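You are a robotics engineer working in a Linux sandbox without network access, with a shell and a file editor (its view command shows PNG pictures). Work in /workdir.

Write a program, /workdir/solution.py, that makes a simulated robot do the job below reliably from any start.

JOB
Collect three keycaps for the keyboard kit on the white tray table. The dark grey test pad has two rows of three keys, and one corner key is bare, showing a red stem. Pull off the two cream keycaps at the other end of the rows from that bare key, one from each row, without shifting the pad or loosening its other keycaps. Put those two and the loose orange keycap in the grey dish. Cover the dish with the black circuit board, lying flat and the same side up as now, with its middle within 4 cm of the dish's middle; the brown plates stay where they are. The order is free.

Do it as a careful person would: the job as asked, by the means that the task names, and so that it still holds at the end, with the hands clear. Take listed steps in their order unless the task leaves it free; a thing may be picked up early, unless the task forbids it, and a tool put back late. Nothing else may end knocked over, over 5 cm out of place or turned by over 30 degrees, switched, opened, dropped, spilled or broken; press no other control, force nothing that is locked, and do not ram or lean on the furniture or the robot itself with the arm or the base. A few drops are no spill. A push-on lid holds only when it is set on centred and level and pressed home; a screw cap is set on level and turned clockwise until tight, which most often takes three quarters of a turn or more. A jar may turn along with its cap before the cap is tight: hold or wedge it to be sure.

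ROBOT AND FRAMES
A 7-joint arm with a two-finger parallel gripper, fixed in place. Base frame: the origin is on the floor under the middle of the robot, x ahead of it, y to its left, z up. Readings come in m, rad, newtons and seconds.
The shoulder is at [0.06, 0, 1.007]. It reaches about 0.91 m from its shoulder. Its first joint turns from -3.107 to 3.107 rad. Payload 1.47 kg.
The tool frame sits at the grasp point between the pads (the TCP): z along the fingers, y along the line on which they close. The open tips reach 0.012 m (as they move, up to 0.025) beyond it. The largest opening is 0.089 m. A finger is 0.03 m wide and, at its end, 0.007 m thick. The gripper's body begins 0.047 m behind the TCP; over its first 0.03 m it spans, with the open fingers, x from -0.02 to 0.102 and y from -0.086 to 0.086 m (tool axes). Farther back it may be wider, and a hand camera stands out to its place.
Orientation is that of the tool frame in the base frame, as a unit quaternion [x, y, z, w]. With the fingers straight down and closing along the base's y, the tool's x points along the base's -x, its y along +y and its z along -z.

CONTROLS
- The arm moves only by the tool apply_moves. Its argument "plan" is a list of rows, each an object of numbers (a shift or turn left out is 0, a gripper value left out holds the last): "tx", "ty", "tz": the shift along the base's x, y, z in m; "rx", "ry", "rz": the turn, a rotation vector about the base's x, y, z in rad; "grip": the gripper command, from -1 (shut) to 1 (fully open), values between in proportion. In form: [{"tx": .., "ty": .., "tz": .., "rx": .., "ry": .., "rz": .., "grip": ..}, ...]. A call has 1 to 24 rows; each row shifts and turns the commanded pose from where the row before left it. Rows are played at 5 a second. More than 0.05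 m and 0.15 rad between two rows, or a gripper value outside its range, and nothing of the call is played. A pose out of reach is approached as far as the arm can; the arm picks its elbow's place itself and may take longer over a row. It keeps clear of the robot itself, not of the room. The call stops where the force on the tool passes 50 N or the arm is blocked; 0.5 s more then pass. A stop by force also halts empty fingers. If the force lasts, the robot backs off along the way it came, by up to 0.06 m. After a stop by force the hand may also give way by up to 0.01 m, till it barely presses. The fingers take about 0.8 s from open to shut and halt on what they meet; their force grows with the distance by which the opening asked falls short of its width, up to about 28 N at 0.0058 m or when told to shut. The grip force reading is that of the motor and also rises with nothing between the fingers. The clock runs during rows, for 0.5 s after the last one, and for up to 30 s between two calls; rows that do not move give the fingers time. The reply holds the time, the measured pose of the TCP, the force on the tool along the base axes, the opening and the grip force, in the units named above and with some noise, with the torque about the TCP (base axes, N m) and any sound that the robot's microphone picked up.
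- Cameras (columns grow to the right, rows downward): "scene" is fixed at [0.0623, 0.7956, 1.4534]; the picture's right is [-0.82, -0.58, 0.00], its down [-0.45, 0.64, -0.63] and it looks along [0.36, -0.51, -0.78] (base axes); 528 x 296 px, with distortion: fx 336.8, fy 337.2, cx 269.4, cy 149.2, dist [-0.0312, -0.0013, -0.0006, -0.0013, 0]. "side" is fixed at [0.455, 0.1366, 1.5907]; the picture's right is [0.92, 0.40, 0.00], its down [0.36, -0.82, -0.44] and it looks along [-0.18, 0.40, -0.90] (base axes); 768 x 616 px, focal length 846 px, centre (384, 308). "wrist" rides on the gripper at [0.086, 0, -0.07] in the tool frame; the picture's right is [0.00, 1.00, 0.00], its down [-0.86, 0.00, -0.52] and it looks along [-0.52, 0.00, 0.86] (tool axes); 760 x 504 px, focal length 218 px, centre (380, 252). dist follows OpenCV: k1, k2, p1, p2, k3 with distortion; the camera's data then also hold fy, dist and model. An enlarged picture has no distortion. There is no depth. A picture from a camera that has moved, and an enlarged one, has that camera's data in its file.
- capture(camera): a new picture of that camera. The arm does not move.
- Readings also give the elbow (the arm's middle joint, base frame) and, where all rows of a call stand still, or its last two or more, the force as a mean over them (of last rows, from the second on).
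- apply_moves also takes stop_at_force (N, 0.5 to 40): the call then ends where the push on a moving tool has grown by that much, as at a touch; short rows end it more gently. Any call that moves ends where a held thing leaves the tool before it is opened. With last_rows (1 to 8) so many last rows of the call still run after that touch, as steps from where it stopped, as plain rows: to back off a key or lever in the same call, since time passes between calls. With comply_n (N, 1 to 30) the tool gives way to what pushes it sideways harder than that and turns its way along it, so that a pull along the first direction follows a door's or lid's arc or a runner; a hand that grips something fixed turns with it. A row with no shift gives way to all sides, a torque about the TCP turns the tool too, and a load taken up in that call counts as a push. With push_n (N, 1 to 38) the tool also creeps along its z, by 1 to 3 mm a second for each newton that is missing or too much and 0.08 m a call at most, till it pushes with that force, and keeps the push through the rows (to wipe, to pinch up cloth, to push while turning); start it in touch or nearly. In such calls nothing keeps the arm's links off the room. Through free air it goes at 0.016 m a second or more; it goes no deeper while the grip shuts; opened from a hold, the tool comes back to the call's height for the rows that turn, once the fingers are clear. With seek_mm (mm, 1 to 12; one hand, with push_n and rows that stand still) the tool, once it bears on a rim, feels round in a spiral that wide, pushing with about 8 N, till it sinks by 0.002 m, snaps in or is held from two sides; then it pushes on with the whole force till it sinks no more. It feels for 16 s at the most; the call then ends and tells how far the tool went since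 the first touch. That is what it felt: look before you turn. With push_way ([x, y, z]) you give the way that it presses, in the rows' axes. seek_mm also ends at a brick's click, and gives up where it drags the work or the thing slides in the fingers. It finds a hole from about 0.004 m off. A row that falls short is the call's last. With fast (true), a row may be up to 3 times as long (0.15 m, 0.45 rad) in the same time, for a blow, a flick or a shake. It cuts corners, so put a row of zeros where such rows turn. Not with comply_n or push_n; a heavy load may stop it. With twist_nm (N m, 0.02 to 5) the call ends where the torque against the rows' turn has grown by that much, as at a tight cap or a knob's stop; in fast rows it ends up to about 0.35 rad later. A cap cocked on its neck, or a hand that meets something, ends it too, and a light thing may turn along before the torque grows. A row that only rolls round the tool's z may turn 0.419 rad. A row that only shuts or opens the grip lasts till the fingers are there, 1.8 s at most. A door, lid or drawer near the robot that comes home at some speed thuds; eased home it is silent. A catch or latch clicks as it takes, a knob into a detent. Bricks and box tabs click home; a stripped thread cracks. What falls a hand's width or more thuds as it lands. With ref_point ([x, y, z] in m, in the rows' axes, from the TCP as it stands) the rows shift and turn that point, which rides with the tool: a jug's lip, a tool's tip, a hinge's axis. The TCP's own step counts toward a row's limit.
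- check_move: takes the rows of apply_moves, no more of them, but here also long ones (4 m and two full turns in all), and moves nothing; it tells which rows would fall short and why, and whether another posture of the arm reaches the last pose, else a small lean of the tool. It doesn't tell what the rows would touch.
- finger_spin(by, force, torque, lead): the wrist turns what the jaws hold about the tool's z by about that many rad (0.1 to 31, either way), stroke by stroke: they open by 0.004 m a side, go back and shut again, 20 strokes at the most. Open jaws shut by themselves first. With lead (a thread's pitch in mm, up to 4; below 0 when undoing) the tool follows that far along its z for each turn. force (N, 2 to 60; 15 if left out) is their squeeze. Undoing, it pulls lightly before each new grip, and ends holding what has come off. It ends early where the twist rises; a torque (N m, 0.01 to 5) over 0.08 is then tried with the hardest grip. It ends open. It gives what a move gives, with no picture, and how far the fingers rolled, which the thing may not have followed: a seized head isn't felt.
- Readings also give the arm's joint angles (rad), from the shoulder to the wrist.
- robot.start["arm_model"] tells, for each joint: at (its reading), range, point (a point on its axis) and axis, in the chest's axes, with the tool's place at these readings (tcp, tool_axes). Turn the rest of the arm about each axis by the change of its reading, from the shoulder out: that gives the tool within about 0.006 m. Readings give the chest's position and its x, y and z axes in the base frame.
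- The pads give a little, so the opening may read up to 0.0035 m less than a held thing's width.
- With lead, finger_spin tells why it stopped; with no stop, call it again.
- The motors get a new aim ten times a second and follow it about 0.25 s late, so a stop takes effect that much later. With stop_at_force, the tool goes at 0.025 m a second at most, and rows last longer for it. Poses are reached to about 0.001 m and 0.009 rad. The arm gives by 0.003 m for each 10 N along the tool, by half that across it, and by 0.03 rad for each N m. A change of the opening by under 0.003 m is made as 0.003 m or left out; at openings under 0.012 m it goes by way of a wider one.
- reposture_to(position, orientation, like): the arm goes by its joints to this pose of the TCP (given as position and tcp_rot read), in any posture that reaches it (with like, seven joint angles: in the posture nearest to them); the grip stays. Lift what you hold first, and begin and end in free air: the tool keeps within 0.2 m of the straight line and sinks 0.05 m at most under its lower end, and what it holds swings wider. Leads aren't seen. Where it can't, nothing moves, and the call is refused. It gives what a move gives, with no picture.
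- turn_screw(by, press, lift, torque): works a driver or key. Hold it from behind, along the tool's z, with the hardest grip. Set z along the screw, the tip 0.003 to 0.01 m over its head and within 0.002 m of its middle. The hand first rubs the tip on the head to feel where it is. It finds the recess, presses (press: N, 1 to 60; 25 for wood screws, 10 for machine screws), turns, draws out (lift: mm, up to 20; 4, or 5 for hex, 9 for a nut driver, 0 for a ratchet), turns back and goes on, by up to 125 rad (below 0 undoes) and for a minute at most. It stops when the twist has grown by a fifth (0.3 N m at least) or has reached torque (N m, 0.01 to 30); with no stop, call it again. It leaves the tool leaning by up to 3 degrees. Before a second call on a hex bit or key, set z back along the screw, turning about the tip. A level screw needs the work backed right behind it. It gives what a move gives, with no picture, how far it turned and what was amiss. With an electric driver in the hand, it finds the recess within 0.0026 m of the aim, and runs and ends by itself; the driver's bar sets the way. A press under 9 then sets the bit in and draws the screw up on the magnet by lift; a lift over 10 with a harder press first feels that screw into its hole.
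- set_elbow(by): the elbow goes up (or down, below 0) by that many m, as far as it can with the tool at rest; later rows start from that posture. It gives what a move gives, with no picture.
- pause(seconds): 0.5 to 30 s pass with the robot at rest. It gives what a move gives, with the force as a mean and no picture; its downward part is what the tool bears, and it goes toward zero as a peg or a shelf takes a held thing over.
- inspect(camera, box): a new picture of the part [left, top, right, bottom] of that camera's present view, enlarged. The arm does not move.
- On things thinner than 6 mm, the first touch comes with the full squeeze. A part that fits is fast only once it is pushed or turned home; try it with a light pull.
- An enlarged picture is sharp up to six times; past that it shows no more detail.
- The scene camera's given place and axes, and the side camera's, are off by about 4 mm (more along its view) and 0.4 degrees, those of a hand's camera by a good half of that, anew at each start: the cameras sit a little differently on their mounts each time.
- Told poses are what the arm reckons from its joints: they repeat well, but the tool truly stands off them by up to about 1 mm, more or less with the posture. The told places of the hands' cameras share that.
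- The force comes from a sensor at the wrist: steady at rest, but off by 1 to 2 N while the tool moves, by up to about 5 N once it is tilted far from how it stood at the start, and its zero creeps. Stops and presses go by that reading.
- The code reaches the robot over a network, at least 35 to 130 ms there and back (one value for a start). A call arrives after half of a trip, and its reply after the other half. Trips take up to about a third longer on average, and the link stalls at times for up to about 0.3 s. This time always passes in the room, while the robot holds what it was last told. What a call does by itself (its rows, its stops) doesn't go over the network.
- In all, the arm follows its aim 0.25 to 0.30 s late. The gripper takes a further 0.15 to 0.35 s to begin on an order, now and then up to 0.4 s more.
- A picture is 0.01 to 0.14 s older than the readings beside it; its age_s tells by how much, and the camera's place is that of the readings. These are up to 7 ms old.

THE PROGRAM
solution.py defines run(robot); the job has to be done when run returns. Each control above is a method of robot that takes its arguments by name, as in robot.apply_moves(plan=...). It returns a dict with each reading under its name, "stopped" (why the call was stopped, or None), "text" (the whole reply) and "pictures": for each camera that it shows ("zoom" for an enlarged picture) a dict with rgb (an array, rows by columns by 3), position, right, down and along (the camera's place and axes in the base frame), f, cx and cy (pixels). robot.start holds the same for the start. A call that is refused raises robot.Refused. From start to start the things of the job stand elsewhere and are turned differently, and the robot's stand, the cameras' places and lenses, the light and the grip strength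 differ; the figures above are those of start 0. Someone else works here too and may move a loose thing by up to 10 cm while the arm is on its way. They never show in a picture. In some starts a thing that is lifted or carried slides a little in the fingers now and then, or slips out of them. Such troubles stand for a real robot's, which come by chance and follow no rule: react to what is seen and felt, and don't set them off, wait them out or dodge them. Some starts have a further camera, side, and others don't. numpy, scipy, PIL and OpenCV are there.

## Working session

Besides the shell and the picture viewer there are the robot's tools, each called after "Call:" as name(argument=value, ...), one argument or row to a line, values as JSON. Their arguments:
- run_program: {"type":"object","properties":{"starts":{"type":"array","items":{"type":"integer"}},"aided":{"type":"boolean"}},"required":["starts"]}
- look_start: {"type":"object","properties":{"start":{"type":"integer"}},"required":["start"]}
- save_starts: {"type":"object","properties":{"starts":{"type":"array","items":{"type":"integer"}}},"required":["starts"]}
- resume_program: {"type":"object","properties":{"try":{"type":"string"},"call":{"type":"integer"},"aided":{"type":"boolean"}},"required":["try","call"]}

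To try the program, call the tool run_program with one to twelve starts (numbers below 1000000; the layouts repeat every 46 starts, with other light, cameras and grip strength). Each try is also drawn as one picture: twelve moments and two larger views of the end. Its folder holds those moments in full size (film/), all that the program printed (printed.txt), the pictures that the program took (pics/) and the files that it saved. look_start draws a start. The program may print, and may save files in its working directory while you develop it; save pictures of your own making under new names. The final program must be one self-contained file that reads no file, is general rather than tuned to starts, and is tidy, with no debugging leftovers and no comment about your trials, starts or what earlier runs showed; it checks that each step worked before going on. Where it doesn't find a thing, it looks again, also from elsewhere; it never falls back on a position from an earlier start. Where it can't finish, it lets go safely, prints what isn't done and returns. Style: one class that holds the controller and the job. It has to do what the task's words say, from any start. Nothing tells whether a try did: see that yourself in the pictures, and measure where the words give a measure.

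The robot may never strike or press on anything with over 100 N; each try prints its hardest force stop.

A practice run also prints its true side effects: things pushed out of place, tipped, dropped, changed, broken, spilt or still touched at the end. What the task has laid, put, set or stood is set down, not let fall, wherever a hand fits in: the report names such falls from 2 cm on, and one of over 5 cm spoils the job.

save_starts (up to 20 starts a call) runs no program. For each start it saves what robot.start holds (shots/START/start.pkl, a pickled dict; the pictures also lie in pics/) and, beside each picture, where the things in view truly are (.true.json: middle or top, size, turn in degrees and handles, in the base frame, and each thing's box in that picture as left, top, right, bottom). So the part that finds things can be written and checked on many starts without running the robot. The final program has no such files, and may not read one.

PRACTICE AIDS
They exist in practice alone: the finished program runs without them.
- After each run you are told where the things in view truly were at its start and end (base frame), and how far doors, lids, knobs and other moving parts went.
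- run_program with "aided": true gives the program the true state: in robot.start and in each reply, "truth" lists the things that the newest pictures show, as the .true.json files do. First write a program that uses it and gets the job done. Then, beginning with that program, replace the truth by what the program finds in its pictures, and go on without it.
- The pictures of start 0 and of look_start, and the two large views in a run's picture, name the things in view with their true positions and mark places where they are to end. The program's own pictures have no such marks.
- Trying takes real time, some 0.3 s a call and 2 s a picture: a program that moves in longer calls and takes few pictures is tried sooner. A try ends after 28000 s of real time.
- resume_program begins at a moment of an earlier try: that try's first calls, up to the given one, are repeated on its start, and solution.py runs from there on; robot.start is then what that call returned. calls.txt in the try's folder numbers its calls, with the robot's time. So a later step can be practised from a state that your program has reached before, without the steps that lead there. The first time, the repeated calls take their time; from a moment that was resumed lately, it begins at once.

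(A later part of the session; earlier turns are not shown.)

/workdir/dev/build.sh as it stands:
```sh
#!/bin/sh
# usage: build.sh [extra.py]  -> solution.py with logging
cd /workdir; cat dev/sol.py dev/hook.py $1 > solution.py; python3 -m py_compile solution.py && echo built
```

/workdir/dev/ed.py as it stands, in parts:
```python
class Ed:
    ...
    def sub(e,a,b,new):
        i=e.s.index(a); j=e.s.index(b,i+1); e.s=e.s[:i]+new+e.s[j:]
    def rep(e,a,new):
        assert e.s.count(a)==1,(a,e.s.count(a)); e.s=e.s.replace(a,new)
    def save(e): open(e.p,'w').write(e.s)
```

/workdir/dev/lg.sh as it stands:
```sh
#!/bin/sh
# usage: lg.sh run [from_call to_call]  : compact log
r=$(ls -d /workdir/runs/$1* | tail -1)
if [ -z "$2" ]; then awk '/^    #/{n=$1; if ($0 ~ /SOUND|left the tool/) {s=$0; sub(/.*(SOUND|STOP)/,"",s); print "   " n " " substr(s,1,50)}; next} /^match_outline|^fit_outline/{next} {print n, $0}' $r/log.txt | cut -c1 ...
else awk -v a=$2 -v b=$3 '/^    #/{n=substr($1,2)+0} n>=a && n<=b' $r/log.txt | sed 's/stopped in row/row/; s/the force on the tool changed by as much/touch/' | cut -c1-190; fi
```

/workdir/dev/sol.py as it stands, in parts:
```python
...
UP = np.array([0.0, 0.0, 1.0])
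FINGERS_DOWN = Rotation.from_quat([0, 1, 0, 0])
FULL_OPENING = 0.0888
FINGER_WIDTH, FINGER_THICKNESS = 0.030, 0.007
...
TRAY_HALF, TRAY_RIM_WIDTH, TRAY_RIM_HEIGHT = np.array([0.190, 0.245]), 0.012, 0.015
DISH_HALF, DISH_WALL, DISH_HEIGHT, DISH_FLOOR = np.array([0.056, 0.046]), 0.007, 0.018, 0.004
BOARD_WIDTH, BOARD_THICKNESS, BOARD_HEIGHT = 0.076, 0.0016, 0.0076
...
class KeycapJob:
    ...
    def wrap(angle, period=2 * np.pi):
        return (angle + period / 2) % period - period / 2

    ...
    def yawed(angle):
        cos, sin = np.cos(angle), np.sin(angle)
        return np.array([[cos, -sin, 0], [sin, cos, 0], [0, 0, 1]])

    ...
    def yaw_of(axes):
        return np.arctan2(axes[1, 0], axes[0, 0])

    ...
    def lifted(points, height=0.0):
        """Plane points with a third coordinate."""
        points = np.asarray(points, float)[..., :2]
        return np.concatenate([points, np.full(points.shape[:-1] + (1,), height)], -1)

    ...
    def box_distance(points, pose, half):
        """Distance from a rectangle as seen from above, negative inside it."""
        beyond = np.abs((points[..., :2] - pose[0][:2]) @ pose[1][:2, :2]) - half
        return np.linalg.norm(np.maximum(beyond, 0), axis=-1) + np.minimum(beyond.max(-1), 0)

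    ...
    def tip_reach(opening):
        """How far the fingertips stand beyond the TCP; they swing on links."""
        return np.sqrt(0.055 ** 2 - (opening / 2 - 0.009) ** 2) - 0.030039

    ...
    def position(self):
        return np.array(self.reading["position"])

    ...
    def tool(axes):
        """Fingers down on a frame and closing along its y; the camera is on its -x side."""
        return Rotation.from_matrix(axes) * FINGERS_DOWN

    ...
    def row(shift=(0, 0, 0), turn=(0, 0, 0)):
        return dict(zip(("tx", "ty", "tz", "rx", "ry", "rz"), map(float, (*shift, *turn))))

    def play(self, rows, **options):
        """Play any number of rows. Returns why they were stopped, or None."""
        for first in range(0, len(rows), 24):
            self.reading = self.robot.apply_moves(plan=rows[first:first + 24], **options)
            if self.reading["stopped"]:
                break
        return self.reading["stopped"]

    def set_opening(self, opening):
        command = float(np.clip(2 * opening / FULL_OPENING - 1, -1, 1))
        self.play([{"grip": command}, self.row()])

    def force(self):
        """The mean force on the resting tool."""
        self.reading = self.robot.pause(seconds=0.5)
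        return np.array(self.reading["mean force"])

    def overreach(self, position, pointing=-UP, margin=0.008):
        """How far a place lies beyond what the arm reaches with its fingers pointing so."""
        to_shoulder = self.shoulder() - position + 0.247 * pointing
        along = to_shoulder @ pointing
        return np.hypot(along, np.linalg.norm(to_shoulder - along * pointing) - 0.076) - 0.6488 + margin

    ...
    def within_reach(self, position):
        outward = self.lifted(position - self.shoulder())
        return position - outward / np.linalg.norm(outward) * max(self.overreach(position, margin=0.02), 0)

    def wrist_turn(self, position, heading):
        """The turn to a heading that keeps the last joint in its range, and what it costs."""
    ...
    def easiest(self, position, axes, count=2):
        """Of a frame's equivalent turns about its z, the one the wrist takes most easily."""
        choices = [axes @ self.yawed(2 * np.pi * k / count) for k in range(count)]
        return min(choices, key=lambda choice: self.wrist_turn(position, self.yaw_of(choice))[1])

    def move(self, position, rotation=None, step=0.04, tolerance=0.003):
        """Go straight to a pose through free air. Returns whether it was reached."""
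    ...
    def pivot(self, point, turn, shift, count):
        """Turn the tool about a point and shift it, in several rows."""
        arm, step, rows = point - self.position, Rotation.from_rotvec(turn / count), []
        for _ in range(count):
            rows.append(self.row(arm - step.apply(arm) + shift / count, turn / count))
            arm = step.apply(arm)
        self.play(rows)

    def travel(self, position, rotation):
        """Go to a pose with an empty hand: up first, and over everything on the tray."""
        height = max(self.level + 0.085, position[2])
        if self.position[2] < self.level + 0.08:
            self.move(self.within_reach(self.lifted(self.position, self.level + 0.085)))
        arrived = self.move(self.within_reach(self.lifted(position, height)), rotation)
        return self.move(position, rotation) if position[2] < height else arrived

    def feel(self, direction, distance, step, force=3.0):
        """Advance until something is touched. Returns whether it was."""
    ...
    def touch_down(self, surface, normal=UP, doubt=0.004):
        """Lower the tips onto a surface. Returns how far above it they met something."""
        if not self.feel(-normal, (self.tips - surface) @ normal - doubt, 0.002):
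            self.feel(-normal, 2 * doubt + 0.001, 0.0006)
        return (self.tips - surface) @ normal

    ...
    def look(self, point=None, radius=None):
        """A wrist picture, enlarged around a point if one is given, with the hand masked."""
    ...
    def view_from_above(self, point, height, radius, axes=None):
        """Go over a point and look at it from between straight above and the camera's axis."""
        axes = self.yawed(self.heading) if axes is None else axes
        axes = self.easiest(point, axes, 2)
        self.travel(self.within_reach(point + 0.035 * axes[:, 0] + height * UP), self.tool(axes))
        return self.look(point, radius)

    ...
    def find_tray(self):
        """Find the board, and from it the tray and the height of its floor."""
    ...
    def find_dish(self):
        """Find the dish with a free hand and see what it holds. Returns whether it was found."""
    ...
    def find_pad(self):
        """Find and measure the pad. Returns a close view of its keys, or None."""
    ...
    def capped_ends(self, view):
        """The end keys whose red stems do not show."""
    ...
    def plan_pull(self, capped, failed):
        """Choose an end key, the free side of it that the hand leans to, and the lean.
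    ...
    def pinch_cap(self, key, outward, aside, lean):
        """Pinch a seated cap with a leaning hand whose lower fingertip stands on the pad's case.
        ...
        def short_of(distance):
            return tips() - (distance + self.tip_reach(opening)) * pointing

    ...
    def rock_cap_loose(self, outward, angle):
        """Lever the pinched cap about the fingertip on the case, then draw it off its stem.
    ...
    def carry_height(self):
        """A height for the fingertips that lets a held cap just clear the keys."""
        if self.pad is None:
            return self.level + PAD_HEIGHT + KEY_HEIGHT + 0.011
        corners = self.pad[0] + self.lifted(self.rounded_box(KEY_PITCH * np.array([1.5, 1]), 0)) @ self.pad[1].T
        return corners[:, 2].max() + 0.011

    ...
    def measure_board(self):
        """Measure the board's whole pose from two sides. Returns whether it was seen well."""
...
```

Call:
run_program(
  starts=[4],
  aided=true,
)

```text
start 4: the program ran to its end; ended at 31 s after 24 calls; force stops 0; side effects: none; picture: runs/037_start4/film.png
truly, at the start (base frame, m): keycap four middle [0.551, 0.415, 0.765], turned 0.0 degrees; test dish top [0.455, 0.5, 0.744], turned -90.0 degrees; keycap one middle [0.551, 0.434, 0.765], turned 0.0 degrees; orange keycap middle [0.473, 0.375, 0.744], turned -29.0 degrees; black circuit board middle [0.337, 0.518, 0.747], turned -90.0 degrees; grey test dish middle [0.455, 0.5, 0.749], turned -90.0 degrees; six-key test pad middle [0.57, 0.45, 0.751], turned 0.0 degrees; kitchen scale middle [0.07, 0.38, 0.749], turned -90.0 degrees; kitchen scale tare button middle [-0.016, 0.325, 0.759], slid to -0.0 (shut 0.0, open 0.002); brown stepped plate middle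 [0.336, 0.516, 0.744], turned -90.0 degrees; brown stepped plate middle [0.336, 0.516, 0.741], turned -90.0 degrees; black probe middle [0.057, 0.576, 0.745], turned 0.0 degrees; red probe middle [0.057, 0.621, 0.745], turned -1.0 degrees; audio jack middle [0.293, 0.657, 0.743], turned -97.0 degrees; reset switch middle [0.285, 0.665, 0.743], turned -114.0 degrees; narrow red and cream diode strip middle [0.334, 0.655, 0.742], turned -177.0 degrees
truly, at the end (base frame, m): keycap four middle [0.551, 0.415, 0.765], turned 0.0 degrees; test dish top [0.455, 0.5, 0.744], turned -90.0 degrees; keycap one middle [0.551, 0.434, 0.765], turned 0.0 degrees; orange keycap middle [0.473, 0.375, 0.744], turned -29.0 degrees; black circuit board middle [0.355, 0.519, 0.747], turned -90.0 degrees; grey test dish middle [0.455, 0.5, 0.749], turned -90.0 degrees; six-key test pad middle [0.57, 0.45, 0.751], turned 0.0 degrees; brown stepped plate middle [0.343, 0.518, 0.744], turned -90.0 degrees; brown stepped plate middle [0.343, 0.518, 0.741], turned -90.0 degrees; narrow red and cream diode strip middle [0.334, 0.655, 0.742], turned -177.0 degrees; audio jack middle [0.293, 0.657, 0.743], turned -97.0 degrees; reset switch middle [0.285, 0.665, 0.743], turned -114.0 degrees; wide clear parts bag middle [0.336, 0.683, 0.743]; brass standoff middle [0.292, 0.679, 0.742], turned -85.0 degrees; short light strip middle [0.282, 0.682, 0.741], turned -89.0 degrees; square grey pouch middle [0.34, 0.698, 0.746], turned -84.0 degrees
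truly, parts that move: kitchen scale tare button slides from 0 (shut) to 2 (open) mm: -0 at the start, -0 to -0 on the way, -0 at the end
board [0.337  0.518  0.7476] outline yaw? [-0.1   0.99]
True
t=31 calls=24 level=0.74
```

```bash
cd /workdir; cat runs/037_start4/log.txt | grep -v "keycap\|pad\|outline" | cut -c1-150 | tail -32
```

```text
    #2 capture {'camera': 'wrist'}
    #3 apply12 t3 p[0.2884, 0.4938, 0.8672] F[0.1, 0.0, -0.2] M[0.01, 0.01, 0.01] w0.0889 g0 j7 -0.55
    #4 inspect {'camera': 'wrist', 'box': [281, 2, 577, 304]}
    #5 apply3 t5 p[0.3667, 0.5019, 0.8682] F[0.1, -0.2, -0.3] M[0.02, 0.01, 0.01] w0.0889 g0 j7 -0.70
    #6 inspect {'camera': 'wrist', 'box': [188, 7, 475, 305]}
measure_board -> True
    #7 apply2 t7 p[0.3663, 0.502, 0.8685] F[-0.01, -0.03, 0.04] M[-0.03, -0.01, 0.01] w0.0601 g0 j7 -0.70
    #8 apply3 t8 p[0.3369, 0.5206, 0.8242] F[0.0, 0.0, -0.2] M[0.0, 0.0, 0.0] w0.0601 g0 j7 -0.58
    #9 apply2 t9 p[0.3374, 0.5207, 0.7912] F[0.1, 0.1, -0.1] M[-0.02, 0.01, 0.0] w0.0601 g0 j7 -0.58
    #10 capture {'camera': 'wrist'}
track_dish -> 0.0060
    #11 apply3 t11 p[0.3379, 0.5211, 0.7737] F[-0.1, -0.1, -0.1] M[0.01, -0.01, 0.0] w0.0601 g0 j7 -0.58
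    #12 apply3 t12 p[0.338, 0.5211, 0.7691] F[0.0, 0.0, 0.0] M[0.0, 0.01, 0.0] w0.0601 g0 j7 -0.58
    #13 apply16 t14 p[0.3381, 0.5215, 0.7682] F[0.2, 0.2, 0.5] M[0.0, 0.02, 0.0] w0.0601 g0 j7 -0.58 STOP stopped in row 6: the force on the tool chan
touch_down -> 0.0026
    #14 apply1 t14 p[0.3382, 0.5211, 0.7723] F[0.1, 0.0, -0.1] M[-0.01, 0.0, 0.0] w0.0601 g0 j7 -0.58
    #15 apply2 t16 p[0.3382, 0.5211, 0.7723] F[0.01, 0.0, -0.09] M[-0.01, 0.0, 0.0] w0.0889 g0 j7 -0.58
    #16 apply5 t17 p[0.3338, 0.5215, 0.7619] F[0.0, 0.2, -0.1] M[-0.04, -0.01, 0.0] w0.0889 g0 j7 -0.55
    #17 apply2 t18 p[0.3342, 0.5201, 0.7624] F[0.0, 0.1, -0.2] M[-0.03, -0.01, 0.0] w0.0889 g0 j7 -0.55
    #18 apply7 t20 p[0.3341, 0.5199, 0.7578] F[-0.1, -0.1, -0.1] M[0.0, -0.02, 0.0] w0.0889 g0 j7 -0.55
    #19 apply2 t22 p[0.3348, 0.5215, 0.7612] F[-0.31, -0.45, 3.72] M[-0.11, -0.21, -0.02] w0.0760 g27 j7 -0.54
      TRUTH brown stepped plate ([0.343, 0.518, 0.744], -90.0, 0)
    #20 apply4 t24 p[0.3342, 0.5204, 0.7789] F[-0.1, 0.0, -0.4] M[-0.01, -0.01, 0.0] w0.0760 g27 j7 -0.54
      TRUTH black circuit board ([0.336, 0.518, 0.765], -90.0, 1)
lift_board -> True
    #21 apply3 t25 p[0.3519, 0.5213, 0.7788] F[0.0, 0.2, -0.6] M[-0.04, -0.01, -0.01] w0.0760 g27 j7 -0.57
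      TRUTH black circuit board ([0.354, 0.519, 0.764], -90.0, 1)
    #22 apply24 t29 p[0.3523, 0.5216, 0.7641] F[0.0, -0.2, 0.5] M[0.02, 0.02, 0.01] w0.0760 g27 j7 -0.57 STOP stopped in row 17: the force on the tool
      TRUTH black circuit board ([0.354, 0.519, 0.75], -90.0, 1)
    #23 apply2 t30 p[0.3523, 0.5216, 0.7641] F[-0.04, -0.17, 0.12] M[0.03, -0.02, 0.0] w0.0846 g0 j7 -0.57
      TRUTH black circuit board ([0.355, 0.519, 0.747], -90.0, 0)
    #24 apply2 t31 p[0.3523, 0.5212, 0.7943] F[-0.1, 0.0, 0.0] M[0.0, -0.01, 0.0] w0.0846 g0 j7 -0.56
```

```bash
cd /workdir; cat > dev/x3.py <<'EOF'

def tpose(job, name):
    c, yaw, tilt = job.robot.T[name]
    return np.array(c, float), job.yawed(np.radians(yaw))
def trial(job, lean, press, gap=0.002, along=0.0, opening=0.084, ask=0.068):
    m, a = tpose(job, "black circuit board"); a = a @ job.yawed(np.pi); m[2] = 0.746
    lengthwise, across, normal = a.T
    rot = Rotation.from_rotvec(np.radians(lean) * lengthwise) * job.tool(job.easiest(m, a))
    closing = rot.apply([0, 1, 0]); closing *= np.sign(closing @ across)
    job.set_opening(opening)
    corner = m + along * lengthwise + (0.038 + gap) * across
    tips = corner - opening / 2 * closing
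    job.move(tips + 0.02 * UP - job.tip_reach(opening) * rot.apply(UP), rot, 0.02, 0.002)
    job.move(tips + 0.004 * UP - job.tip_reach(opening) * rot.apply(UP), rot, 0.01, 0.0006)
    touched = job.feel(-UP, 0.008, 0.0007)
    err = job.tips[2] - tips[2]
    g = 2 * ask / FULL_OPENING - 1
    if press > 0: job.play([job.row()] * 6 + [{"grip": g}] + [job.row()] * 3, push_n=press)
    else: job.play([job.row(press / 1000 * UP), {"grip": g}, job.row()])
    w, f = job.opening, job.reading["ft_force"][2]
    z = None
    if w > 0.072:
        job.play([job.row(0.003 * UP)] * 4); z = job.robot.T["black circuit board"]; w2 = job.opening
        job.feel(-UP, 0.016, 0.001)
    job.set_opening(0.086)
    job.move(job.position + 0.02 * UP)
    print("lean %s press %s: touch %s err %.1f w %.4f F %.1f lifted %s | board %s plates %s" % (lean, press, touched, err * 1000, w, f, z and (z[0][2], z[2], w2), job.robot.T["black circuit board"][:2], job.robot.T["brown stepped plate"][0][:2]))
def _main(job):
    job.level = 0.74
    for lean, press in TRIALS: trial(job, lean, press)
TRIALS = [(2, 0), (2, 8), (4, 15), (1, 15), (3, -2)]
EOF
sh dev/build.sh dev/x3.py
```

```text
built
```

Call:
resume_program(
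  try="037_start4",
  call=24,
  aided=true,
)

```text
start 4: the program ran to its end; ended at 91 s after 44 calls; force stops 0; side effects: none; picture: runs/038_start4/film.png
truly, at the start (base frame, m): keycap four middle [0.551, 0.415, 0.765], turned 0.0 degrees; test dish top [0.455, 0.5, 0.744], turned -90.0 degrees; keycap one middle [0.551, 0.434, 0.765], turned 0.0 degrees; orange keycap middle [0.473, 0.375, 0.744], turned -29.0 degrees; black circuit board middle [0.337, 0.518, 0.747], turned -90.0 degrees; grey test dish middle [0.455, 0.5, 0.749], turned -90.0 degrees; six-key test pad middle [0.57, 0.45, 0.751], turned 0.0 degrees; kitchen scale middle [0.07, 0.38, 0.749], turned -90.0 degrees; kitchen scale tare button middle [-0.016, 0.325, 0.759], slid to -0.0 (shut 0.0, open 0.002); brown stepped plate middle [0.336, 0.516, 0.744], turned -90.0 degrees; brown stepped plate middle [0.336, 0.516, 0.741], turned -90.0 degrees; black probe middle [0.057, 0.576, 0.745], turned 0.0 degrees; red probe middle [0.057, 0.621, 0.745], turned -1.0 degrees; audio jack middle [0.293, 0.657, 0.743], turned -97.0 degrees; reset switch middle [0.285, 0.665, 0.743], turned -114.0 degrees; narrow red and cream diode strip middle [0.334, 0.655, 0.742], turned -177.0 degrees
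truly, at the end (base frame, m): keycap four middle [0.551, 0.415, 0.765], turned 0.0 degrees; test dish top [0.464, 0.5, 0.744], turned -90.0 degrees; keycap one middle [0.551, 0.434, 0.765], turned 0.0 degrees; orange keycap middle [0.473, 0.375, 0.744], turned -29.0 degrees; black circuit board middle [0.342, 0.533, 0.747], turned -93.0 degrees; grey test dish middle [0.464, 0.5, 0.749], turned -90.0 degrees; six-key test pad middle [0.57, 0.45, 0.751], turned 0.0 degrees; brown stepped plate middle [0.346, 0.53, 0.744], turned -88.0 degrees; brown stepped plate middle [0.346, 0.53, 0.741], turned -88.0 degrees; narrow red and cream diode strip middle [0.334, 0.655, 0.742], turned -177.0 degrees; audio jack middle [0.293, 0.657, 0.743], turned -97.0 degrees; reset switch middle [0.285, 0.665, 0.743], turned -114.0 degrees; wide clear parts bag middle [0.336, 0.683, 0.743]; brass standoff middle [0.292, 0.679, 0.742], turned -85.0 degrees; short light strip middle [0.282, 0.682, 0.741], turned -89.0 degrees; square grey pouch middle [0.34, 0.698, 0.746], turned -84.0 degrees
truly, parts that move: kitchen scale tare button slides from 0 (shut) to 2 (open) mm: -0 at the start, -0 to -0 on the way, -0 at the end
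lean 2 press 0: touch True err 0.1 w 0.0683 F 2.8 lifted None | board ([0.342, 0.521, 0.747], -92.0) plates [0.348, 0.519]
lean 2 press 8: touch True err 2.8 w 0.0675 F 0.1 lifted None | board ([0.338, 0.524, 0.747], -94.0) plates [0.344, 0.524]
lean 4 press 15: touch True err 3.8 w 0.0628 F 2.7 lifted None | board ([0.343, 0.528, 0.747], -93.0) plates [0.349, 0.525]
lean 1 press 15: touch True err 1.1 w 0.0706 F 16.4 lifted None | board ([0.343, 0.532, 0.747], -96.0) plates [0.35, 0.528]
lean 3 press -2: touch True err 4.5 w 0.0694 F 6.8 lifted None | board ([0.342, 0.533, 0.747], -93.0) plates [0.346, 0.53]
t=91 calls=42 level=0.74
```

```bash
cd /workdir; sh dev/lg.sh 038 1 9 | cut -c1-150; sh dev/lg.sh 038 25 34 | cut -c1-150; grep -n "x2\|lean" /dev/null; ls dev
```

```text
    #1 apply2 t32 p[0.3523, 0.5211, 0.794] F[0.0, 0.02, 0.01] M[-0.01, 0.0, 0.0] w0.0846 g0 j7 -0.56
    #2 apply2 t33 p[0.3572, 0.5186, 0.7784] F[-0.1, -0.3, -0.2] M[0.05, -0.02, 0.0] w0.0846 g0 j7 -0.59
    #3 apply3 t34 p[0.3582, 0.5207, 0.7651] F[-0.5, -1.4, 3.8] M[0.02, -0.22, -0.06] w0.0850 g1 j7 -0.59
    #4 apply2 t36 p[0.3581, 0.5205, 0.7648] F[-0.1, 1.0, 5.8] M[0.03, -0.31, 0.05] w0.0854 g3 j7 -0.59
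    #5 apply2 t36 p[0.3582, 0.5201, 0.7647] F[0.4, 1.3, 7.8] M[0.02, -0.43, 0.1] w0.0862 g3 j7 -0.59
    #6 apply2 t37 p[0.3589, 0.5196, 0.7646] F[1.4, 2.1, 9.4] M[0.0, -0.51, 0.12] w0.0866 g4 j7 -0.59
    #7 apply12 t40 p[0.3562, 0.5189, 0.7582] F[0.1, -0.3, 0.8] M[0.04, -0.02, -0.03] w0.0850 g0 j7 -0.59 STOP row 8: touch a
      TRUTH grey test dish ([0.434, 0.499, 0.786], -91.0, 60)
    #8 apply3 t42 p[0.358, 0.521, 0.7634] F[0.71, -0.4, 5.43] M[0.02, 0.06, 0.0] w0.0683 g1 j7 -0.60 STOP row 3: the held thing left the tool; the com
      TRUTH black circuit board ([0.353, 0.522, 0.747], -92.0, 0)
      TRUTH grey test dish ([0.427, 0.501, 0.787], -90.0, 66)
      TRUTH brown stepped plate ([0.348, 0.519, 0.744], -90.0, 0)
    #9 apply2 t43 p[0.3573, 0.5203, 0.7617] F[0.24, -0.2, 0.98] M[-0.02, -0.02, 0.0] w0.0866 g0 j7 -0.60
      TRUTH black circuit board ([0.342, 0.521, 0.747], -92.0, 0)
      TRUTH grey test dish ([0.445, 0.5, 0.782], -90.0, 49)
    #25 apply2 t66 p[0.3457, 0.5279, 0.7653] F[-0.14, -0.13, 0.02] M[0.04, 0.0, 0.0] w0.0862 g0 j7 -0.52
      TRUTH black circuit board ([0.343, 0.528, 0.747], -93.0, 0)
      TRUTH brown stepped plate ([0.349, 0.525, 0.744], -91.0, 0)
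    #26 apply2 t67 p[0.3459, 0.5279, 0.7852] F[0.2, -0.3, -0.3] M[0.04, 0.03, 0.0] w0.0862 g0 j7 -0.52
    #27 apply2 t68 p[0.3459, 0.5279, 0.7852] F[0.1, -0.2, -0.18] M[0.02, 0.02, 0.0] w0.0862 g0 j7 -0.52
    #28 apply2 t69 p[0.3453, 0.5277, 0.7796] F[-0.1, -0.2, -0.1] M[0.03, -0.01, 0.0] w0.0862 g0 j7 -0.48
    #29 apply3 t70 p[0.3451, 0.5273, 0.7632] F[-0.3, -0.3, -0.4] M[0.04, -0.05, 0.0] w0.0862 g0 j7 -0.48
    #30 apply12 t72 p[0.3452, 0.5277, 0.7608] F[-0.3, -0.2, 0.7] M[-0.02, -0.05, -0.01] w0.0827 g0 j7 -0.48 STOP row 7: touch a
    #31 apply10 t76 p[0.3507, 0.5311, 0.7647] F[0.97, -2.71, 14.8] M[-0.14, 0.34, 0.07] w0.0706 g15 j7 -0.48
      TRUTH black circuit board ([0.349, 0.532, 0.747], -94.0, 0)
      TRUTH brown stepped plate ([0.35, 0.528, 0.744], -91.0, 0)
    #32 apply2 t79 p[0.3512, 0.5313, 0.7659] F[-0.14, -0.12, -0.05] M[0.02, -0.03, -0.01] w0.0866 g0 j7 -0.49
      TRUTH black circuit board ([0.343, 0.532, 0.747], -96.0, 0)
    #33 apply2 t80 p[0.3455, 0.5279, 0.7712] F[0.0, -0.1, -0.2] M[0.01, 0.0, 0.0] w0.0866 g0 j7 -0.47
    #34 apply2 t81 p[0.3511, 0.5314, 0.7865] F[-0.1, 0.0, 0.0] M[-0.01, -0.01, 0.0] w0.0866 g0 j7 -0.48
base.py
build.sh
collect.py
common.py
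dat.py
e_board.py
e_z.py
ed.py
exp1.py
exph.py
fix.pkl
hook.py
lg.sh
m.png
m2.png
m3.png
mont.py
o.png
off.py
side0.png
side1.png
side2.png
sol.py
sol_v1.py
sol_v2.py
t_dish.py
vis.py
x1.py
x2.py
x3.py
```

```bash
cd /workdir; python3 - <<'EOF'
s=open('dev/x3.py').read()
s=s.replace('''    job.set_opening(0.086)
    job.move(job.position + 0.02 * UP)
''','''    if w <= 0.072: job.play([job.row(0.012 * UP)])
    job.set_opening(0.086)
    job.move(job.position + 0.02 * UP)
''')
s=s[:s.index('def _main')]+'''def _main(job):
    job.level = 0.74
    job.move(job.position + 0.03 * UP); job.set_opening(0.0)
    job.move(np.array([0.47, 0.5, 0.80])); job.move(np.array([0.47, 0.5, 0.773]), step=0.01)
    job.move(np.array([0.505, 0.5, 0.773]), step=0.005); job.move(np.array([0.50, 0.5, 0.81]), step=0.01)
    job.move(np.array([0.36, 0.52, 0.81]))
    for lean, press in TRIALS: trial(job, lean, press)
TRIALS = [(2, 0), (2, 8), (5, 4), (1, 15), (10, 4)]
'''
open('dev/x3.py','w').write(s)
EOF
sh dev/build.sh dev/x3.py
```

```text
built
```

Call:
resume_program(
  try="037_start4",
  call=24,
  aided=true,
)

```text
start 4: the program ran to its end; ended at 111 s after 54 calls; force stops 0; side effects: none; picture: runs/039_start4/film.png
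truly, at the start (base frame, m): keycap four middle [0.551, 0.415, 0.765], turned 0.0 degrees; test dish top [0.455, 0.5, 0.744], turned -90.0 degrees; keycap one middle [0.551, 0.434, 0.765], turned 0.0 degrees; orange keycap middle [0.473, 0.375, 0.744], turned -29.0 degrees; black circuit board middle [0.337, 0.518, 0.747], turned -90.0 degrees; grey test dish middle [0.455, 0.5, 0.749], turned -90.0 degrees; six-key test pad middle [0.57, 0.45, 0.751], turned 0.0 degrees; kitchen scale middle [0.07, 0.38, 0.749], turned -90.0 degrees; kitchen scale tare button middle [-0.016, 0.325, 0.759], slid to -0.0 (shut 0.0, open 0.002); brown stepped plate middle [0.336, 0.516, 0.744], turned -90.0 degrees; brown stepped plate middle [0.336, 0.516, 0.741], turned -90.0 degrees; black probe middle [0.057, 0.576, 0.745], turned 0.0 degrees; red probe middle [0.057, 0.621, 0.745], turned -1.0 degrees; audio jack middle [0.293, 0.657, 0.743], turned -97.0 degrees; reset switch middle [0.285, 0.665, 0.743], turned -114.0 degrees; narrow red and cream diode strip middle [0.334, 0.655, 0.742], turned -177.0 degrees
truly, at the end (base frame, m): keycap four middle [0.551, 0.415, 0.765], turned 0.0 degrees; test dish top [0.474, 0.5, 0.744], turned -90.0 degrees; keycap one middle [0.552, 0.434, 0.765], turned 0.0 degrees; orange keycap middle [0.473, 0.375, 0.744], turned -29.0 degrees; black circuit board middle [0.326, 0.528, 0.747], turned -97.0 degrees; grey test dish middle [0.474, 0.5, 0.749], turned -90.0 degrees; six-key test pad middle [0.571, 0.45, 0.751], turned 0.0 degrees; brown stepped plate middle [0.327, 0.525, 0.744], turned -96.0 degrees; brown stepped plate middle [0.327, 0.525, 0.741], turned -96.0 degrees; narrow red and cream diode strip middle [0.334, 0.655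, 0.742], turned -177.0 degrees; audio jack middle [0.293, 0.657, 0.743], turned -97.0 degrees; reset switch middle [0.285, 0.665, 0.743], turned -114.0 degrees; wide clear parts bag middle [0.336, 0.683, 0.743]; brass standoff middle [0.292, 0.679, 0.742], turned -85.0 degrees; short light strip middle [0.282, 0.682, 0.741], turned -89.0 degrees; 12-way socket strip middle [0.285, 0.687, 0.742], turned -89.0 degrees
truly, parts that move: kitchen scale tare button slides from 0 (shut) to 2 (open) mm: -0 at the start, -0 to -0 on the way, -0 at the end; test key six slides from 0 (shut) to 4 (open) mm: -0 at the start, -0 to -0 on the way, -0 at the end
lean 2 press 0: touch True err -0.3 w 0.0679 F 2.6 lifted None | board ([0.353, 0.522, 0.747], -91.0) plates [0.346, 0.52]
lean 2 press 8: touch True err -0.6 w 0.0667 F 11.1 lifted None | board ([0.346, 0.524, 0.747], -91.0) plates [0.352, 0.522]
lean 5 press 4: touch True err 3.0 w 0.0686 F 2.8 lifted None | board ([0.338, 0.526, 0.747], -93.0) plates [0.342, 0.524]
lean 1 press 15: touch True err 0.8 w 0.0854 F 15.3 lifted (0.748, 1, 0.0854) | board ([0.338, 0.527, 0.748], -93.0) plates [0.341, 0.524]
lean 10 press 4: touch True err 3.8 w 0.0694 F 2.2 lifted None | board ([0.326, 0.528, 0.747], -95.0) plates [0.327, 0.525]
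t=111 calls=52 level=0.74
```

```bash
cd /workdir; sh dev/lg.sh 039 8 26 | grep -v "keycap\|pad" | cut -c1-150
```

```text
    #8 apply2 t45 p[0.3604, 0.52, 0.8105] F[0.1, -0.13, -0.17] M[0.03, 0.01, 0.0] w0.0835 g0 j7 -0.58
    #9 apply3 t46 p[0.3572, 0.5191, 0.7782] F[0.3, -0.1, 0.1] M[0.02, 0.04, 0.0] w0.0835 g0 j7 -0.59
    #10 apply3 t47 p[0.357, 0.5189, 0.7625] F[0.1, -0.2, -0.2] M[0.01, 0.02, 0.0] w0.0835 g0 j7 -0.60
    #11 apply12 t50 p[0.3575, 0.5191, 0.7582] F[-0.2, -0.1, 0.7] M[0.0, 0.04, 0.0] w0.0839 g1 j7 -0.60 STOP row 10: touch 
    #12 apply3 t53 p[0.3579, 0.5212, 0.7641] F[0.24, -0.23, 5.25] M[-0.02, 0.12, 0.03] w0.0679 g1 j7 -0.61 STOP row 3: the held thing left the tool; t
      TRUTH black circuit board ([0.353, 0.522, 0.747], -91.0, 0)
      TRUTH brown stepped plate ([0.346, 0.52, 0.744], -91.0, 0)
    #13 apply1 t53 p[0.3573, 0.5203, 0.7739] F[0.0, -0.1, -0.4] M[0.0, 0.0, -0.01] w0.0675 g0 j7 -0.60
    #14 apply2 t55 p[0.3575, 0.5203, 0.7739] F[-0.04, -0.1, -0.34] M[0.02, -0.02, 0.0] w0.0854 g0 j7 -0.60
    #15 apply2 t56 p[0.3575, 0.5207, 0.7945] F[0.2, 0.0, -0.1] M[-0.01, 0.02, 0.0] w0.0854 g0 j7 -0.60
    #16 apply2 t57 p[0.3574, 0.5206, 0.7942] F[0.11, 0.09, -0.13] M[-0.03, 0.01, 0.0] w0.0854 g0 j7 -0.60
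    #17 apply2 t58 p[0.3556, 0.5215, 0.7783] F[0.0, 0.0, 0.0] M[0.0, 0.0, 0.0] w0.0854 g0 j7 -0.57
    #18 apply3 t59 p[0.3551, 0.5227, 0.7625] F[0.3, -0.3, 0.2] M[0.03, 0.04, 0.0] w0.0854 g0 j7 -0.57
    #19 apply2 t60 p[0.356, 0.5221, 0.7627] F[0.1, -0.1, 0.0] M[0.01, 0.01, 0.0] w0.0854 g0 j7 -0.57
    #20 apply12 t63 p[0.3557, 0.5212, 0.7574] F[0.5, -0.7, 0.8] M[0.02, 0.07, 0.03] w0.0854 g0 j7 -0.57 STOP row 11: touch 
    #21 apply10 t66 p[0.3598, 0.5247, 0.766] F[0.49, -1.17, 9.37] M[-0.03, 0.2, 0.06] w0.0667 g11 j7 -0.56
      TRUTH black circuit board ([0.356, 0.524, 0.749], -91.0, 4)
      TRUTH brown stepped plate ([0.352, 0.522, 0.744], -91.0, 0)
    #22 apply1 t67 p[0.3558, 0.5222, 0.767] F[0.1, 0.0, -0.4] M[0.02, 0.02, 0.0] w0.0768 g2 j7 -0.56 STOP row 1: the held thing left the tool; the com
      TRUTH black circuit board ([0.346, 0.524, 0.747], -91.0, 0)
    #23 apply2 t68 p[0.3561, 0.5219, 0.7671] F[-0.14, -0.04, -0.31] M[0.0, -0.01, 0.0] w0.0862 g0 j7 -0.56
    #24 apply2 t69 p[0.3559, 0.522, 0.7863] F[0.0, -0.2, -0.3] M[0.03, 0.0, 0.0] w0.0862 g0 j7 -0.56
    #25 apply2 t70 p[0.356, 0.522, 0.7862] F[0.08, -0.14, -0.28] M[0.02, 0.01, 0.01] w0.0862 g0 j7 -0.56
    #26 apply2 t71 p[0.349, 0.5243, 0.7767] F[0.0, -0.1, -0.3] M[0.0, 0.01, 0.0] w0.0862 g0 j7 -0.59
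```

```bash
cd /workdir; python3 - <<'EOF'
s=open('dev/x3.py').read()
s=s[:s.index('def _main')]+'''def drag(job, y, shift, press):
    m, a = tpose(job, "black circuit board"); a = a @ job.yawed(np.pi); m[2] = 0.7476
    lengthwise, across, normal = a.T
    rot = job.tool(job.easiest(m, a))
    job.set_opening(0.0)
    tips = m + y * across
    job.move(tips + 0.02 * UP + job.tip_reach(0) * UP, rot, 0.02, 0.002)
    job.move(tips + 0.004 * UP + job.tip_reach(0) * UP, rot, 0.01, 0.001)
    job.feel(-UP, 0.008, 0.0007, force=2)
    job.play([job.row()] * 3 + [job.row(shift / 8 * across)] * 8, push_n=press)
    F = job.reading["ft_force"]
    job.play([job.row(0.012 * UP)])
    print("drag", shift, press, F, job.robot.T["black circuit board"][:2], job.robot.T["brown stepped plate"][0][:2])
def _main(job):
    job.level = 0.74
    trial(job, 2, -2, ask=0.074)
    trial(job, 2, -2, ask=0.074, along=-0.04)
    drag(job, 0.02, -0.012, 1.5)
    drag(job, 0.02, 0.012, 1.5)
    drag(job, 0.02, 0.012, 5)
'''
open('dev/x3.py','w').write(s)
EOF
sh dev/build.sh dev/x3.py
```

```text
built
```

Call:
resume_program(
  try="039_start4",
  call=31,
  aided=true,
)

```text
start 4: the program ran to its end; ended at 104 s after 38 calls; force stops 0; side effects: none; picture: runs/040_start4/film.png
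truly, at the start (base frame, m): keycap four middle [0.551, 0.415, 0.765], turned 0.0 degrees; test dish top [0.455, 0.5, 0.744], turned -90.0 degrees; keycap one middle [0.551, 0.434, 0.765], turned 0.0 degrees; orange keycap middle [0.473, 0.375, 0.744], turned -29.0 degrees; black circuit board middle [0.337, 0.518, 0.747], turned -90.0 degrees; grey test dish middle [0.455, 0.5, 0.749], turned -90.0 degrees; six-key test pad middle [0.57, 0.45, 0.751], turned 0.0 degrees; kitchen scale middle [0.07, 0.38, 0.749], turned -90.0 degrees; kitchen scale tare button middle [-0.016, 0.325, 0.759], slid to -0.0 (shut 0.0, open 0.002); brown stepped plate middle [0.336, 0.516, 0.744], turned -90.0 degrees; brown stepped plate middle [0.336, 0.516, 0.741], turned -90.0 degrees; black probe middle [0.057, 0.576, 0.745], turned 0.0 degrees; red probe middle [0.057, 0.621, 0.745], turned -1.0 degrees; audio jack middle [0.293, 0.657, 0.743], turned -97.0 degrees; reset switch middle [0.285, 0.665, 0.743], turned -114.0 degrees; narrow red and cream diode strip middle [0.334, 0.655, 0.742], turned -177.0 degrees
truly, at the end (base frame, m): keycap four middle [0.557, 0.417, 0.765], turned -5.0 degrees; test dish top [0.483, 0.51, 0.744], turned -97.0 degrees; keycap one middle [0.559, 0.436, 0.765], turned -5.0 degrees; orange keycap middle [0.473, 0.375, 0.744], turned -29.0 degrees; black circuit board middle [0.347, 0.524, 0.747], turned -96.0 degrees; grey test dish middle [0.483, 0.51, 0.749], turned -97.0 degrees; six-key test pad middle [0.579, 0.45, 0.751], turned -5.0 degrees; brown stepped plate middle [0.334, 0.521, 0.744], turned -90.0 degrees; brown stepped plate middle [0.334, 0.521, 0.741], turned -90.0 degrees; narrow red and cream diode strip middle [0.334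, 0.655, 0.742], turned -177.0 degrees; audio jack middle [0.293, 0.657, 0.743], turned -97.0 degrees; reset switch middle [0.285, 0.665, 0.743], turned -114.0 degrees; brass standoff middle [0.292, 0.679, 0.742], turned -85.0 degrees; wide clear parts bag middle [0.336, 0.683, 0.743]; short light strip middle [0.282, 0.682, 0.741], turned -89.0 degrees; 12-way socket strip middle [0.285, 0.687, 0.742], turned -89.0 degrees
truly, parts that move: kitchen scale tare button slides from 0 (shut) to 2 (open) mm: -0 at the start, -0 to -0 on the way, -0 at the end; test key six slides from 0 (shut) to 4 (open) mm: -0 at the start, -0 to -0 on the way, -0 at the end
lean 2 press -2: touch True err -0.7 w 0.0768 F 0.0 lifted (0.747, 0, 0.0737) | board ([0.356, 0.521, 0.747], -91.0) plates [0.346, 0.52]
lean 2 press -2: touch True err -0.0 w 0.0753 F 4.3 lifted (0.747, 0, 0.0737) | board ([0.355, 0.523, 0.747], -94.0) plates [0.35, 0.522]
drag -0.012 1.5 [0.0, -0.2, 0.4] ([0.367, 0.522, 0.747], -94.0) [0.35, 0.522]
drag 0.012 1.5 [0.7, 0.4, 2.0] ([0.356, 0.522, 0.747], -96.0) [0.344, 0.521]
drag 0.012 5 [1.4, -0.9, 4.1] ([0.347, 0.524, 0.747], -96.0) [0.334, 0.521]
t=104 calls=36 level=0.74
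```

```bash
cd /workdir; sh dev/lg.sh 033_start26 28 37 | grep -v "keycap [t]" | cut -c1-165; sh dev/lg.sh 033_start4 | awk '{n=substr($1,2)+0} n>=20 && n<=62' | grep "touch_down\|pop\|click\|rock\|pad (" | cut -c1-100
```

```text
    #28 apply19 t36 p[0.5451, 0.4531, 0.7857] F[0.2, -0.6, -0.3] M[0.07, 0.09, 0.04] w0.0225 g1 j7 0.04 STOP row 16: touch 
touch_down -> -0.0021
    #29 apply1 t37 p[0.5453, 0.4531, 0.7856] F[0.4, -0.5, 1.4] M[0.04, 0.12, 0.03] w0.0220 g0 j7 0.04
    #30 apply2 t40 p[0.5448, 0.4538, 0.7849] F[0.67, -0.92, 1.46] M[-0.15, 0.18, 0.02] w0.0173 g28 j7 0.05
      TRUTH keycap four ([0.551, 0.465, 0.763], 0.0, 2)
pinch_cap -> True
    #31 apply4 t42 p[0.5446, 0.4511, 0.7848] F[1.0, 0.3, -0.4] M[-0.11, 0.08, 0.01] w0.0160 g17 j7 -0.09 SOUND pop, click
      TRUTH keycap four ([0.551, 0.464, 0.764], 0.0, 11)
      TRUTH keycap one ([0.551, 0.483, 0.767], 0.0, 3)
      TRUTH six-key test pad ([0.57, 0.5, 0.754], 0.0, 3)
      TRUTH keycap five ([0.57, 0.464, 0.766], 0.0, 3)
    #32 apply3 t43 p[0.5448, 0.4529, 0.7876] F[0.5, -0.1, -0.3] M[0.03, 0.12, 0.05] w0.0155 g16 j7 0.04 SOUND click
      TRUTH keycap one ([0.551, 0.484, 0.765], 0.0, 0)
      TRUTH six-key test pad ([0.57, 0.5, 0.751], 0.0, 0)
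      TRUTH keycap five ([0.57, 0.465, 0.765], 0.0, 0)
    #33 apply3 t44 p[0.5442, 0.4526, 0.7909] F[0.8, 0.1, -3.1] M[0.01, 0.12, 0.03] w0.0152 g15 j7 0.05
      TRUTH keycap four ([0.551, 0.464, 0.768], 0.0, 12)
    #34 pause t45 p[0.5452, 0.453, 0.7924] F[0.48, -0.19, -2.29] M[0.07, 0.09, 0.02] w0.0085 g0 j7 0.05
      TRUTH keycap four ([0.551, 0.467, 0.765], -1.0, 1)
      TRUTH keycap one ([0.551, 0.486, 0.765], 0.0, 0)
      TRUTH six-key test pad ([0.57, 0.502, 0.751], 0.0, 0)
      TRUTH keycap five ([0.57, 0.467, 0.765], 0.0, 0)
    #35 apply9 t46 p[0.5452, 0.4533, 0.7927] F[0.5, -0.5, -0.9] M[0.12, 0.07, 0.02] w0.0112 g0 j7 0.05 STOP row 1: the held thing left the tool; the commande
      TRUTH keycap four ([0.551, 0.467, 0.767], 0.0, 0)
    #36 apply9 t48 p[0.5448, 0.4537, 0.7863] F[1.2, -1.3, 2.2] M[0.06, 0.06, 0.02] w0.0115 g1 j7 0.05 SOUND click
      TRUTH keycap four ([0.551, 0.467, 0.763], -1.0, 0)
rock_cap_loose -> False
    #37 apply4 t49 p[0.5445, 0.4503, 0.785] F[0.6, 0.2, -0.4] M[0.07, 0.09, 0.03] w0.0112 g0 j7 -0.16
#28 touch_down -> 0.0020
   #31  pop
#34 rock_cap_loose -> True
#39 touch_down -> 0.0097
#54 touch_down -> 0.0022
   #57  pop
#60 rock_cap_loose -> True
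```

```bash
cd /workdir; cp dev/sol.py dev/sol_v3.py; cat dev/ed.py; cat > /tmp/e.py <<'EOF'
import sys; sys.path.insert(0,'/workdir/dev')
from ed import Ed
e=Ed()
e.rep('''        self.grasp = self.free_force = None
''','''        self.grasp = self.free_force = None
        self.asked = FULL_OPENING
''')
e.rep('''    @staticmethod
    def tool(axes):''','''    @property
    def holding(self):
        return self.opening > self.asked + 0.0008 and self.reading["gripper_force"] > 1.5

    @staticmethod
    def tool(axes):''')
e.rep('''        self.play([{"grip": command}, self.row()])
''','''        self.asked = opening
        self.play([{"grip": command}, self.row()])
''')
e.sub('''    def move(self, position, rotation=None''','''    def pivot(''','''    def move(self, position, rotation=None, step=0.04, tolerance=0.003, guarded=False):
        """Go straight to a pose. Returns whether it was reached with no touch and nothing lost."""
        rotation = self.rotation if rotation is None else rotation
        heading = self.yaw_of((rotation * FINGERS_DOWN.inv()).as_matrix())
        held, free = self.holding, np.array(self.reading["ft_force"])
        for attempt in range(4):
            shift, change = position - self.position, rotation * self.rotation.inv()
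            slack = tolerance if attempt < 2 else max(tolerance, 0.0015)
            if np.linalg.norm(shift) < slack and change.magnitude() < max(4 * slack, 0.01):
                return True
            turn = (self.wrist_turn(position, heading)[0] if change.magnitude() > 0.05
                    else self.wrap(heading - self.heading))
            lean = (Rotation.from_rotvec(-turn * UP) * change).as_rotvec()
            count = int(max(np.linalg.norm(shift) / step,
                            (abs(turn) + np.linalg.norm(lean)) / 0.14)) + 1
            path = [Rotation.from_rotvec(turn * part * UP) * Rotation.from_rotvec(lean * part)
                    for part in np.linspace(0, 1, count + 1)]
            stop = self.play([self.row(shift / count, (after * before.inv()).as_rotvec())
                              for before, after in zip(path, path[1:])] + [self.row()],
                             **({"stop_at_force": 4.0} if guarded else {}))
            if self.met_something(stop) or (held and not self.holding):
                return False
            if (free - self.reading["ft_force"]) @ shift > 5 * np.linalg.norm(shift):
                return False
        return (np.linalg.norm(position - self.position) < 0.004
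                and (rotation * self.rotation.inv()).magnitude() < 0.04)

    @staticmethod
    def met_something(stop):
        return bool(stop) and "left the tool" not in stop

''')
e.rep('''            if not stop:
                break
            if "left the tool" not in stop:
                return True
        return False
''','''            if self.met_something(stop):
                return True
            if not stop:
                break
        return False
''')
e.sub('''    def plan_pull(''','''    def pinch_cap(''','''    def plan_pull(self, capped, failed):
        """Choose an end key, the free side of it that the hand leans to, and the lean.

        Beside another cap, only a strong lean lets one finger past the top edge while the other
        gets below the skirt. That finger should stand well inside the case, or the pad tips.
        """
        along, across, normal = self.pad[1].T
        options = []
        for key in capped:
            top, side = self.pad[0] + self.pad[1] @ self.lifted(key), np.sign(key[1])
            leans = [26] if len(capped) == 2 else [15, 12, 9]
            ways = [(side * across, -along, lean, 0.6 * (1 - side) + (leans[0] - lean) / 3) for lean in leans]
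            for outward, aside, lean, cost in ways + [(-along, side * across, 26, 1 + 0.5 * side)]:
                lean = np.radians(lean)
                pointing = -np.cos(lean) * normal - np.sin(lean) * outward
                finger = top + np.array([(0.02, -0.008), (0.02, 0.022), (0, 0.022)]) @ [outward, aside]
                cost += 1000 * max(self.overreach(top - 0.035 * pointing, pointing), 0)
                cost += 300 * max(0.004 - self.box_distance(finger, self.dish, DISH_HALF).min(), 0)
                cost += sum(0.8 for old, way in failed if (old == key).all() and way @ outward > 0.9)
                options.append((cost, key, outward, aside, lean))
        return min(options, key=lambda option: option[0])[1:]

''')
e.rep('''self.move(short_of(depth + 0.003), rotation, step=0.008, tolerance=0.0007)):''',
      '''self.move(short_of(depth + 0.003), rotation, 0.008, 0.0007, guarded=True)):''')
e.sub('''    def rock_cap_loose(''','''    def carry_height(''','''    def rock_cap_loose(self, outward, angle):
        """Lever the pinched cap about the fingertip on the case, then draw it off its stem.

        Returns whether it hangs free of the pad.
        """
        normal, start, rotation = self.pad[1][:, 2], self.position, self.rotation
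        turn, cap = angle * np.cross(normal, outward), self.tips
        closing = self.rotation.apply([0, 1, 0])
        closing *= np.sign(closing @ outward)
        self.pivot(cap + (self.opening / 2 + FINGER_THICKNESS) * closing, turn, -0.001 * normal, 4)
        self.pivot(cap + 0.003 * normal, -turn, 0.003 * normal, 3)
        self.play([self.row(0.0015 * normal)] * 3)
        is_free = (self.force() - self.free_force) @ normal > -1.4
        if self.holding and not is_free:
            self.move(start, rotation, step=0.001, tolerance=0.0007)
        return self.holding and is_free

    def pull_cap(self, capped, failed):
        """Pull one end cap. Returns whether it hangs in the upright hand, clear of the keys."""
        key, outward, aside, lean = self.plan_pull(capped, failed)
        failed.append((key, outward))
        if not (self.pinch_cap(key, outward, aside, lean)
                and any(self.holding and self.rock_cap_loose(outward, np.radians(angle)) for angle in (5, 8))):
            if self.holding:
                self.set_opening(0.0225)
            self.move(self.position - 0.025 * self.rotation.apply(UP), step=0.008)
            return False
        self.ease_grip()
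        self.move(self.position + (self.carry_height() - self.tips[2]) * UP - 0.012 * self.pad[1][:, 0], step=0.005)
        return self.holding and self.move(self.lifted(self.tips, self.carry_height() + self.tip_reach(self.opening)),
                                          self.tool(self.yawed(self.heading)), step=0.02)

    def ease_grip(self):
        """A hard squeeze would fling a tapered cap if it slipped."""
        if self.opening - 0.002 > self.asked + 0.003:
            self.set_opening(self.opening - 0.002)

''')
e.rep('''        self.move(place + (0.022 + self.tip_reach(opening)) * UP, self.tool(axes), step=0.01, tolerance=0.0007)
        if self.touch_down(place) > 0.004:
            return False
        self.play([self.row(0.0008 * UP)])
        self.set_opening(0)
        if not self.holds_cap():
            self.set_opening(opening)
            return False
        self.move(self.lifted(self.position, self.carry_height() + self.tip_reach(self.opening)), step=0.008)
        return self.holds_cap()
''','''        above = place + (0.022 + self.tip_reach(opening)) * UP
        if not self.move(above, self.tool(axes), 0.01, 0.0007, guarded=True) or self.touch_down(place) > 0.006:
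            return False
        self.play([self.row(0.0005 * UP)])
        self.set_opening(0.008)
        if not self.holding:
            self.set_opening(opening)
            return False
        self.ease_grip()
        self.move(self.lifted(self.position, self.carry_height() + self.tip_reach(self.opening)), step=0.008)
        return self.holding
''')
e.rep('''        return self.holds_cap() and self.move(self.lifted(place, height), self.tool(axes), step=0.025)

    def holds_cap(self):
        return self.opening > 0.006
''','''        return self.holding and self.move(self.lifted(place, height), self.tool(axes), step=0.025)
''')
e.rep('''            if not self.holds_cap():
                return self.tips''','''            if not self.holding:
                return self.tips''')
e.rep('''        if not self.find_dish():
            return "the dish was not found"
''','''        if self.measure_board():
            self.plates, self.level = self.board, self.board[0][2] - BOARD_HEIGHT
        if not self.find_dish():
            return "the dish was not found"
''')
e.save()
EOF
python3 /tmp/e.py; grep -n "holds_cap" dev/sol.py
cat > dev/x4.py <<'EOF'

import json as _json, pickle as _pk
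def _main(job):
    rng = np.random.default_rng(int(abs(job.position[0]) * 1e5) + int(job.robot.start["pictures"]["wrist"]["rgb"].mean() * 100))
    job.find_tray(); job.find_pad()
    if job.measure_board(): job.plates, job.level = job.board, job.board[0][2] - BOARD_HEIGHT
    job.find_dish()
    shots = []
    def record(name, near):
        for kind in ("wide", "top"):
            if kind == "wide": view = job.view_from_above(job.lifted(near, job.level), 0.15, 0.11)
            else:
                t = job.lifted(job.robot.T[name][0], job.level) + job.lifted(rng.normal(0, 0.002, 2))
                axes = job.easiest(t, job.yawed(job.heading))
                job.set_opening(0.05)
                job.travel(job.within_reach(t + 0.07 * axes[:, 0] + 0.085 * UP), job.tool(axes))
                view = job.look(t, 0.04)
            shots.append(dict(kind=kind, name=name, near=near, view=view, truth=dict(job.robot.T), state={k: getattr(job, k) for k in ("level", "tray", "plates", "board", "dish", "pad")}))
    def scatter(name):
        mode = rng.integers(6)
        mid = (job.pad[0] + job.dish[0]) / 2
        spot = [job.pad[0] - 0.045 * job.pad[1][:, 0], job.dish[0], job.board[0], mid, mid, mid][mode] + job.lifted(rng.uniform(-1, 1, 2)) * (0.02 if mode < 3 else 0.12)
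        if job.box_distance(spot, job.tray, TRAY_HALF) > -0.04: spot = mid
        axes = job.yawed(job.heading + rng.uniform(-0.7, 0.7))
        tilt = rng.choice([0, 0.6, 1.0])
        rot = Rotation.from_rotvec(tilt * axes[:, 1]) * job.tool(axes)
        job.move(job.lifted(job.position, job.level + 0.1))
        job.move(job.within_reach(job.lifted(spot, job.level + 0.1)), rot)
        job.move(job.lifted(job.position, job.level + 0.075), guarded=True)
        near = job.tips
        job.set_opening(0.04)
        job.move(job.position + 0.03 * UP)
        record(name, near)
        print(name, "mode", mode, "tilt", tilt, job.robot.T[name])
    failed = []
    for attempt in range(6):
        capped = job.capped_ends(job.find_pad())
        if not capped: break
        ok = job.pull_cap(capped, failed)
        name = "keycap one" if failed[-1][0][1] > 0 else "keycap four"
        if ok: scatter(name)
        else: print("pull failed", name)
    record("orange keycap", np.array(job.robot.T["orange keycap"][0]))
    _pk.dump(shots, open("shots.pkl", "wb"))
EOF
sh dev/build.sh dev/x4.py
```

```text
class Ed:
    def __init__(e,p='/workdir/dev/sol.py'): e.p=p; e.s=open(p).read()
    def sub(e,a,b,new):
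        i=e.s.index(a); j=e.s.index(b,i+1); e.s=e.s[:i]+new+e.s[j:]
    def rep(e,a,new):
        assert e.s.count(a)==1,(a,e.s.count(a)); e.s=e.s.replace(a,new)
    def save(e): open(e.p,'w').write(e.s)
built
```

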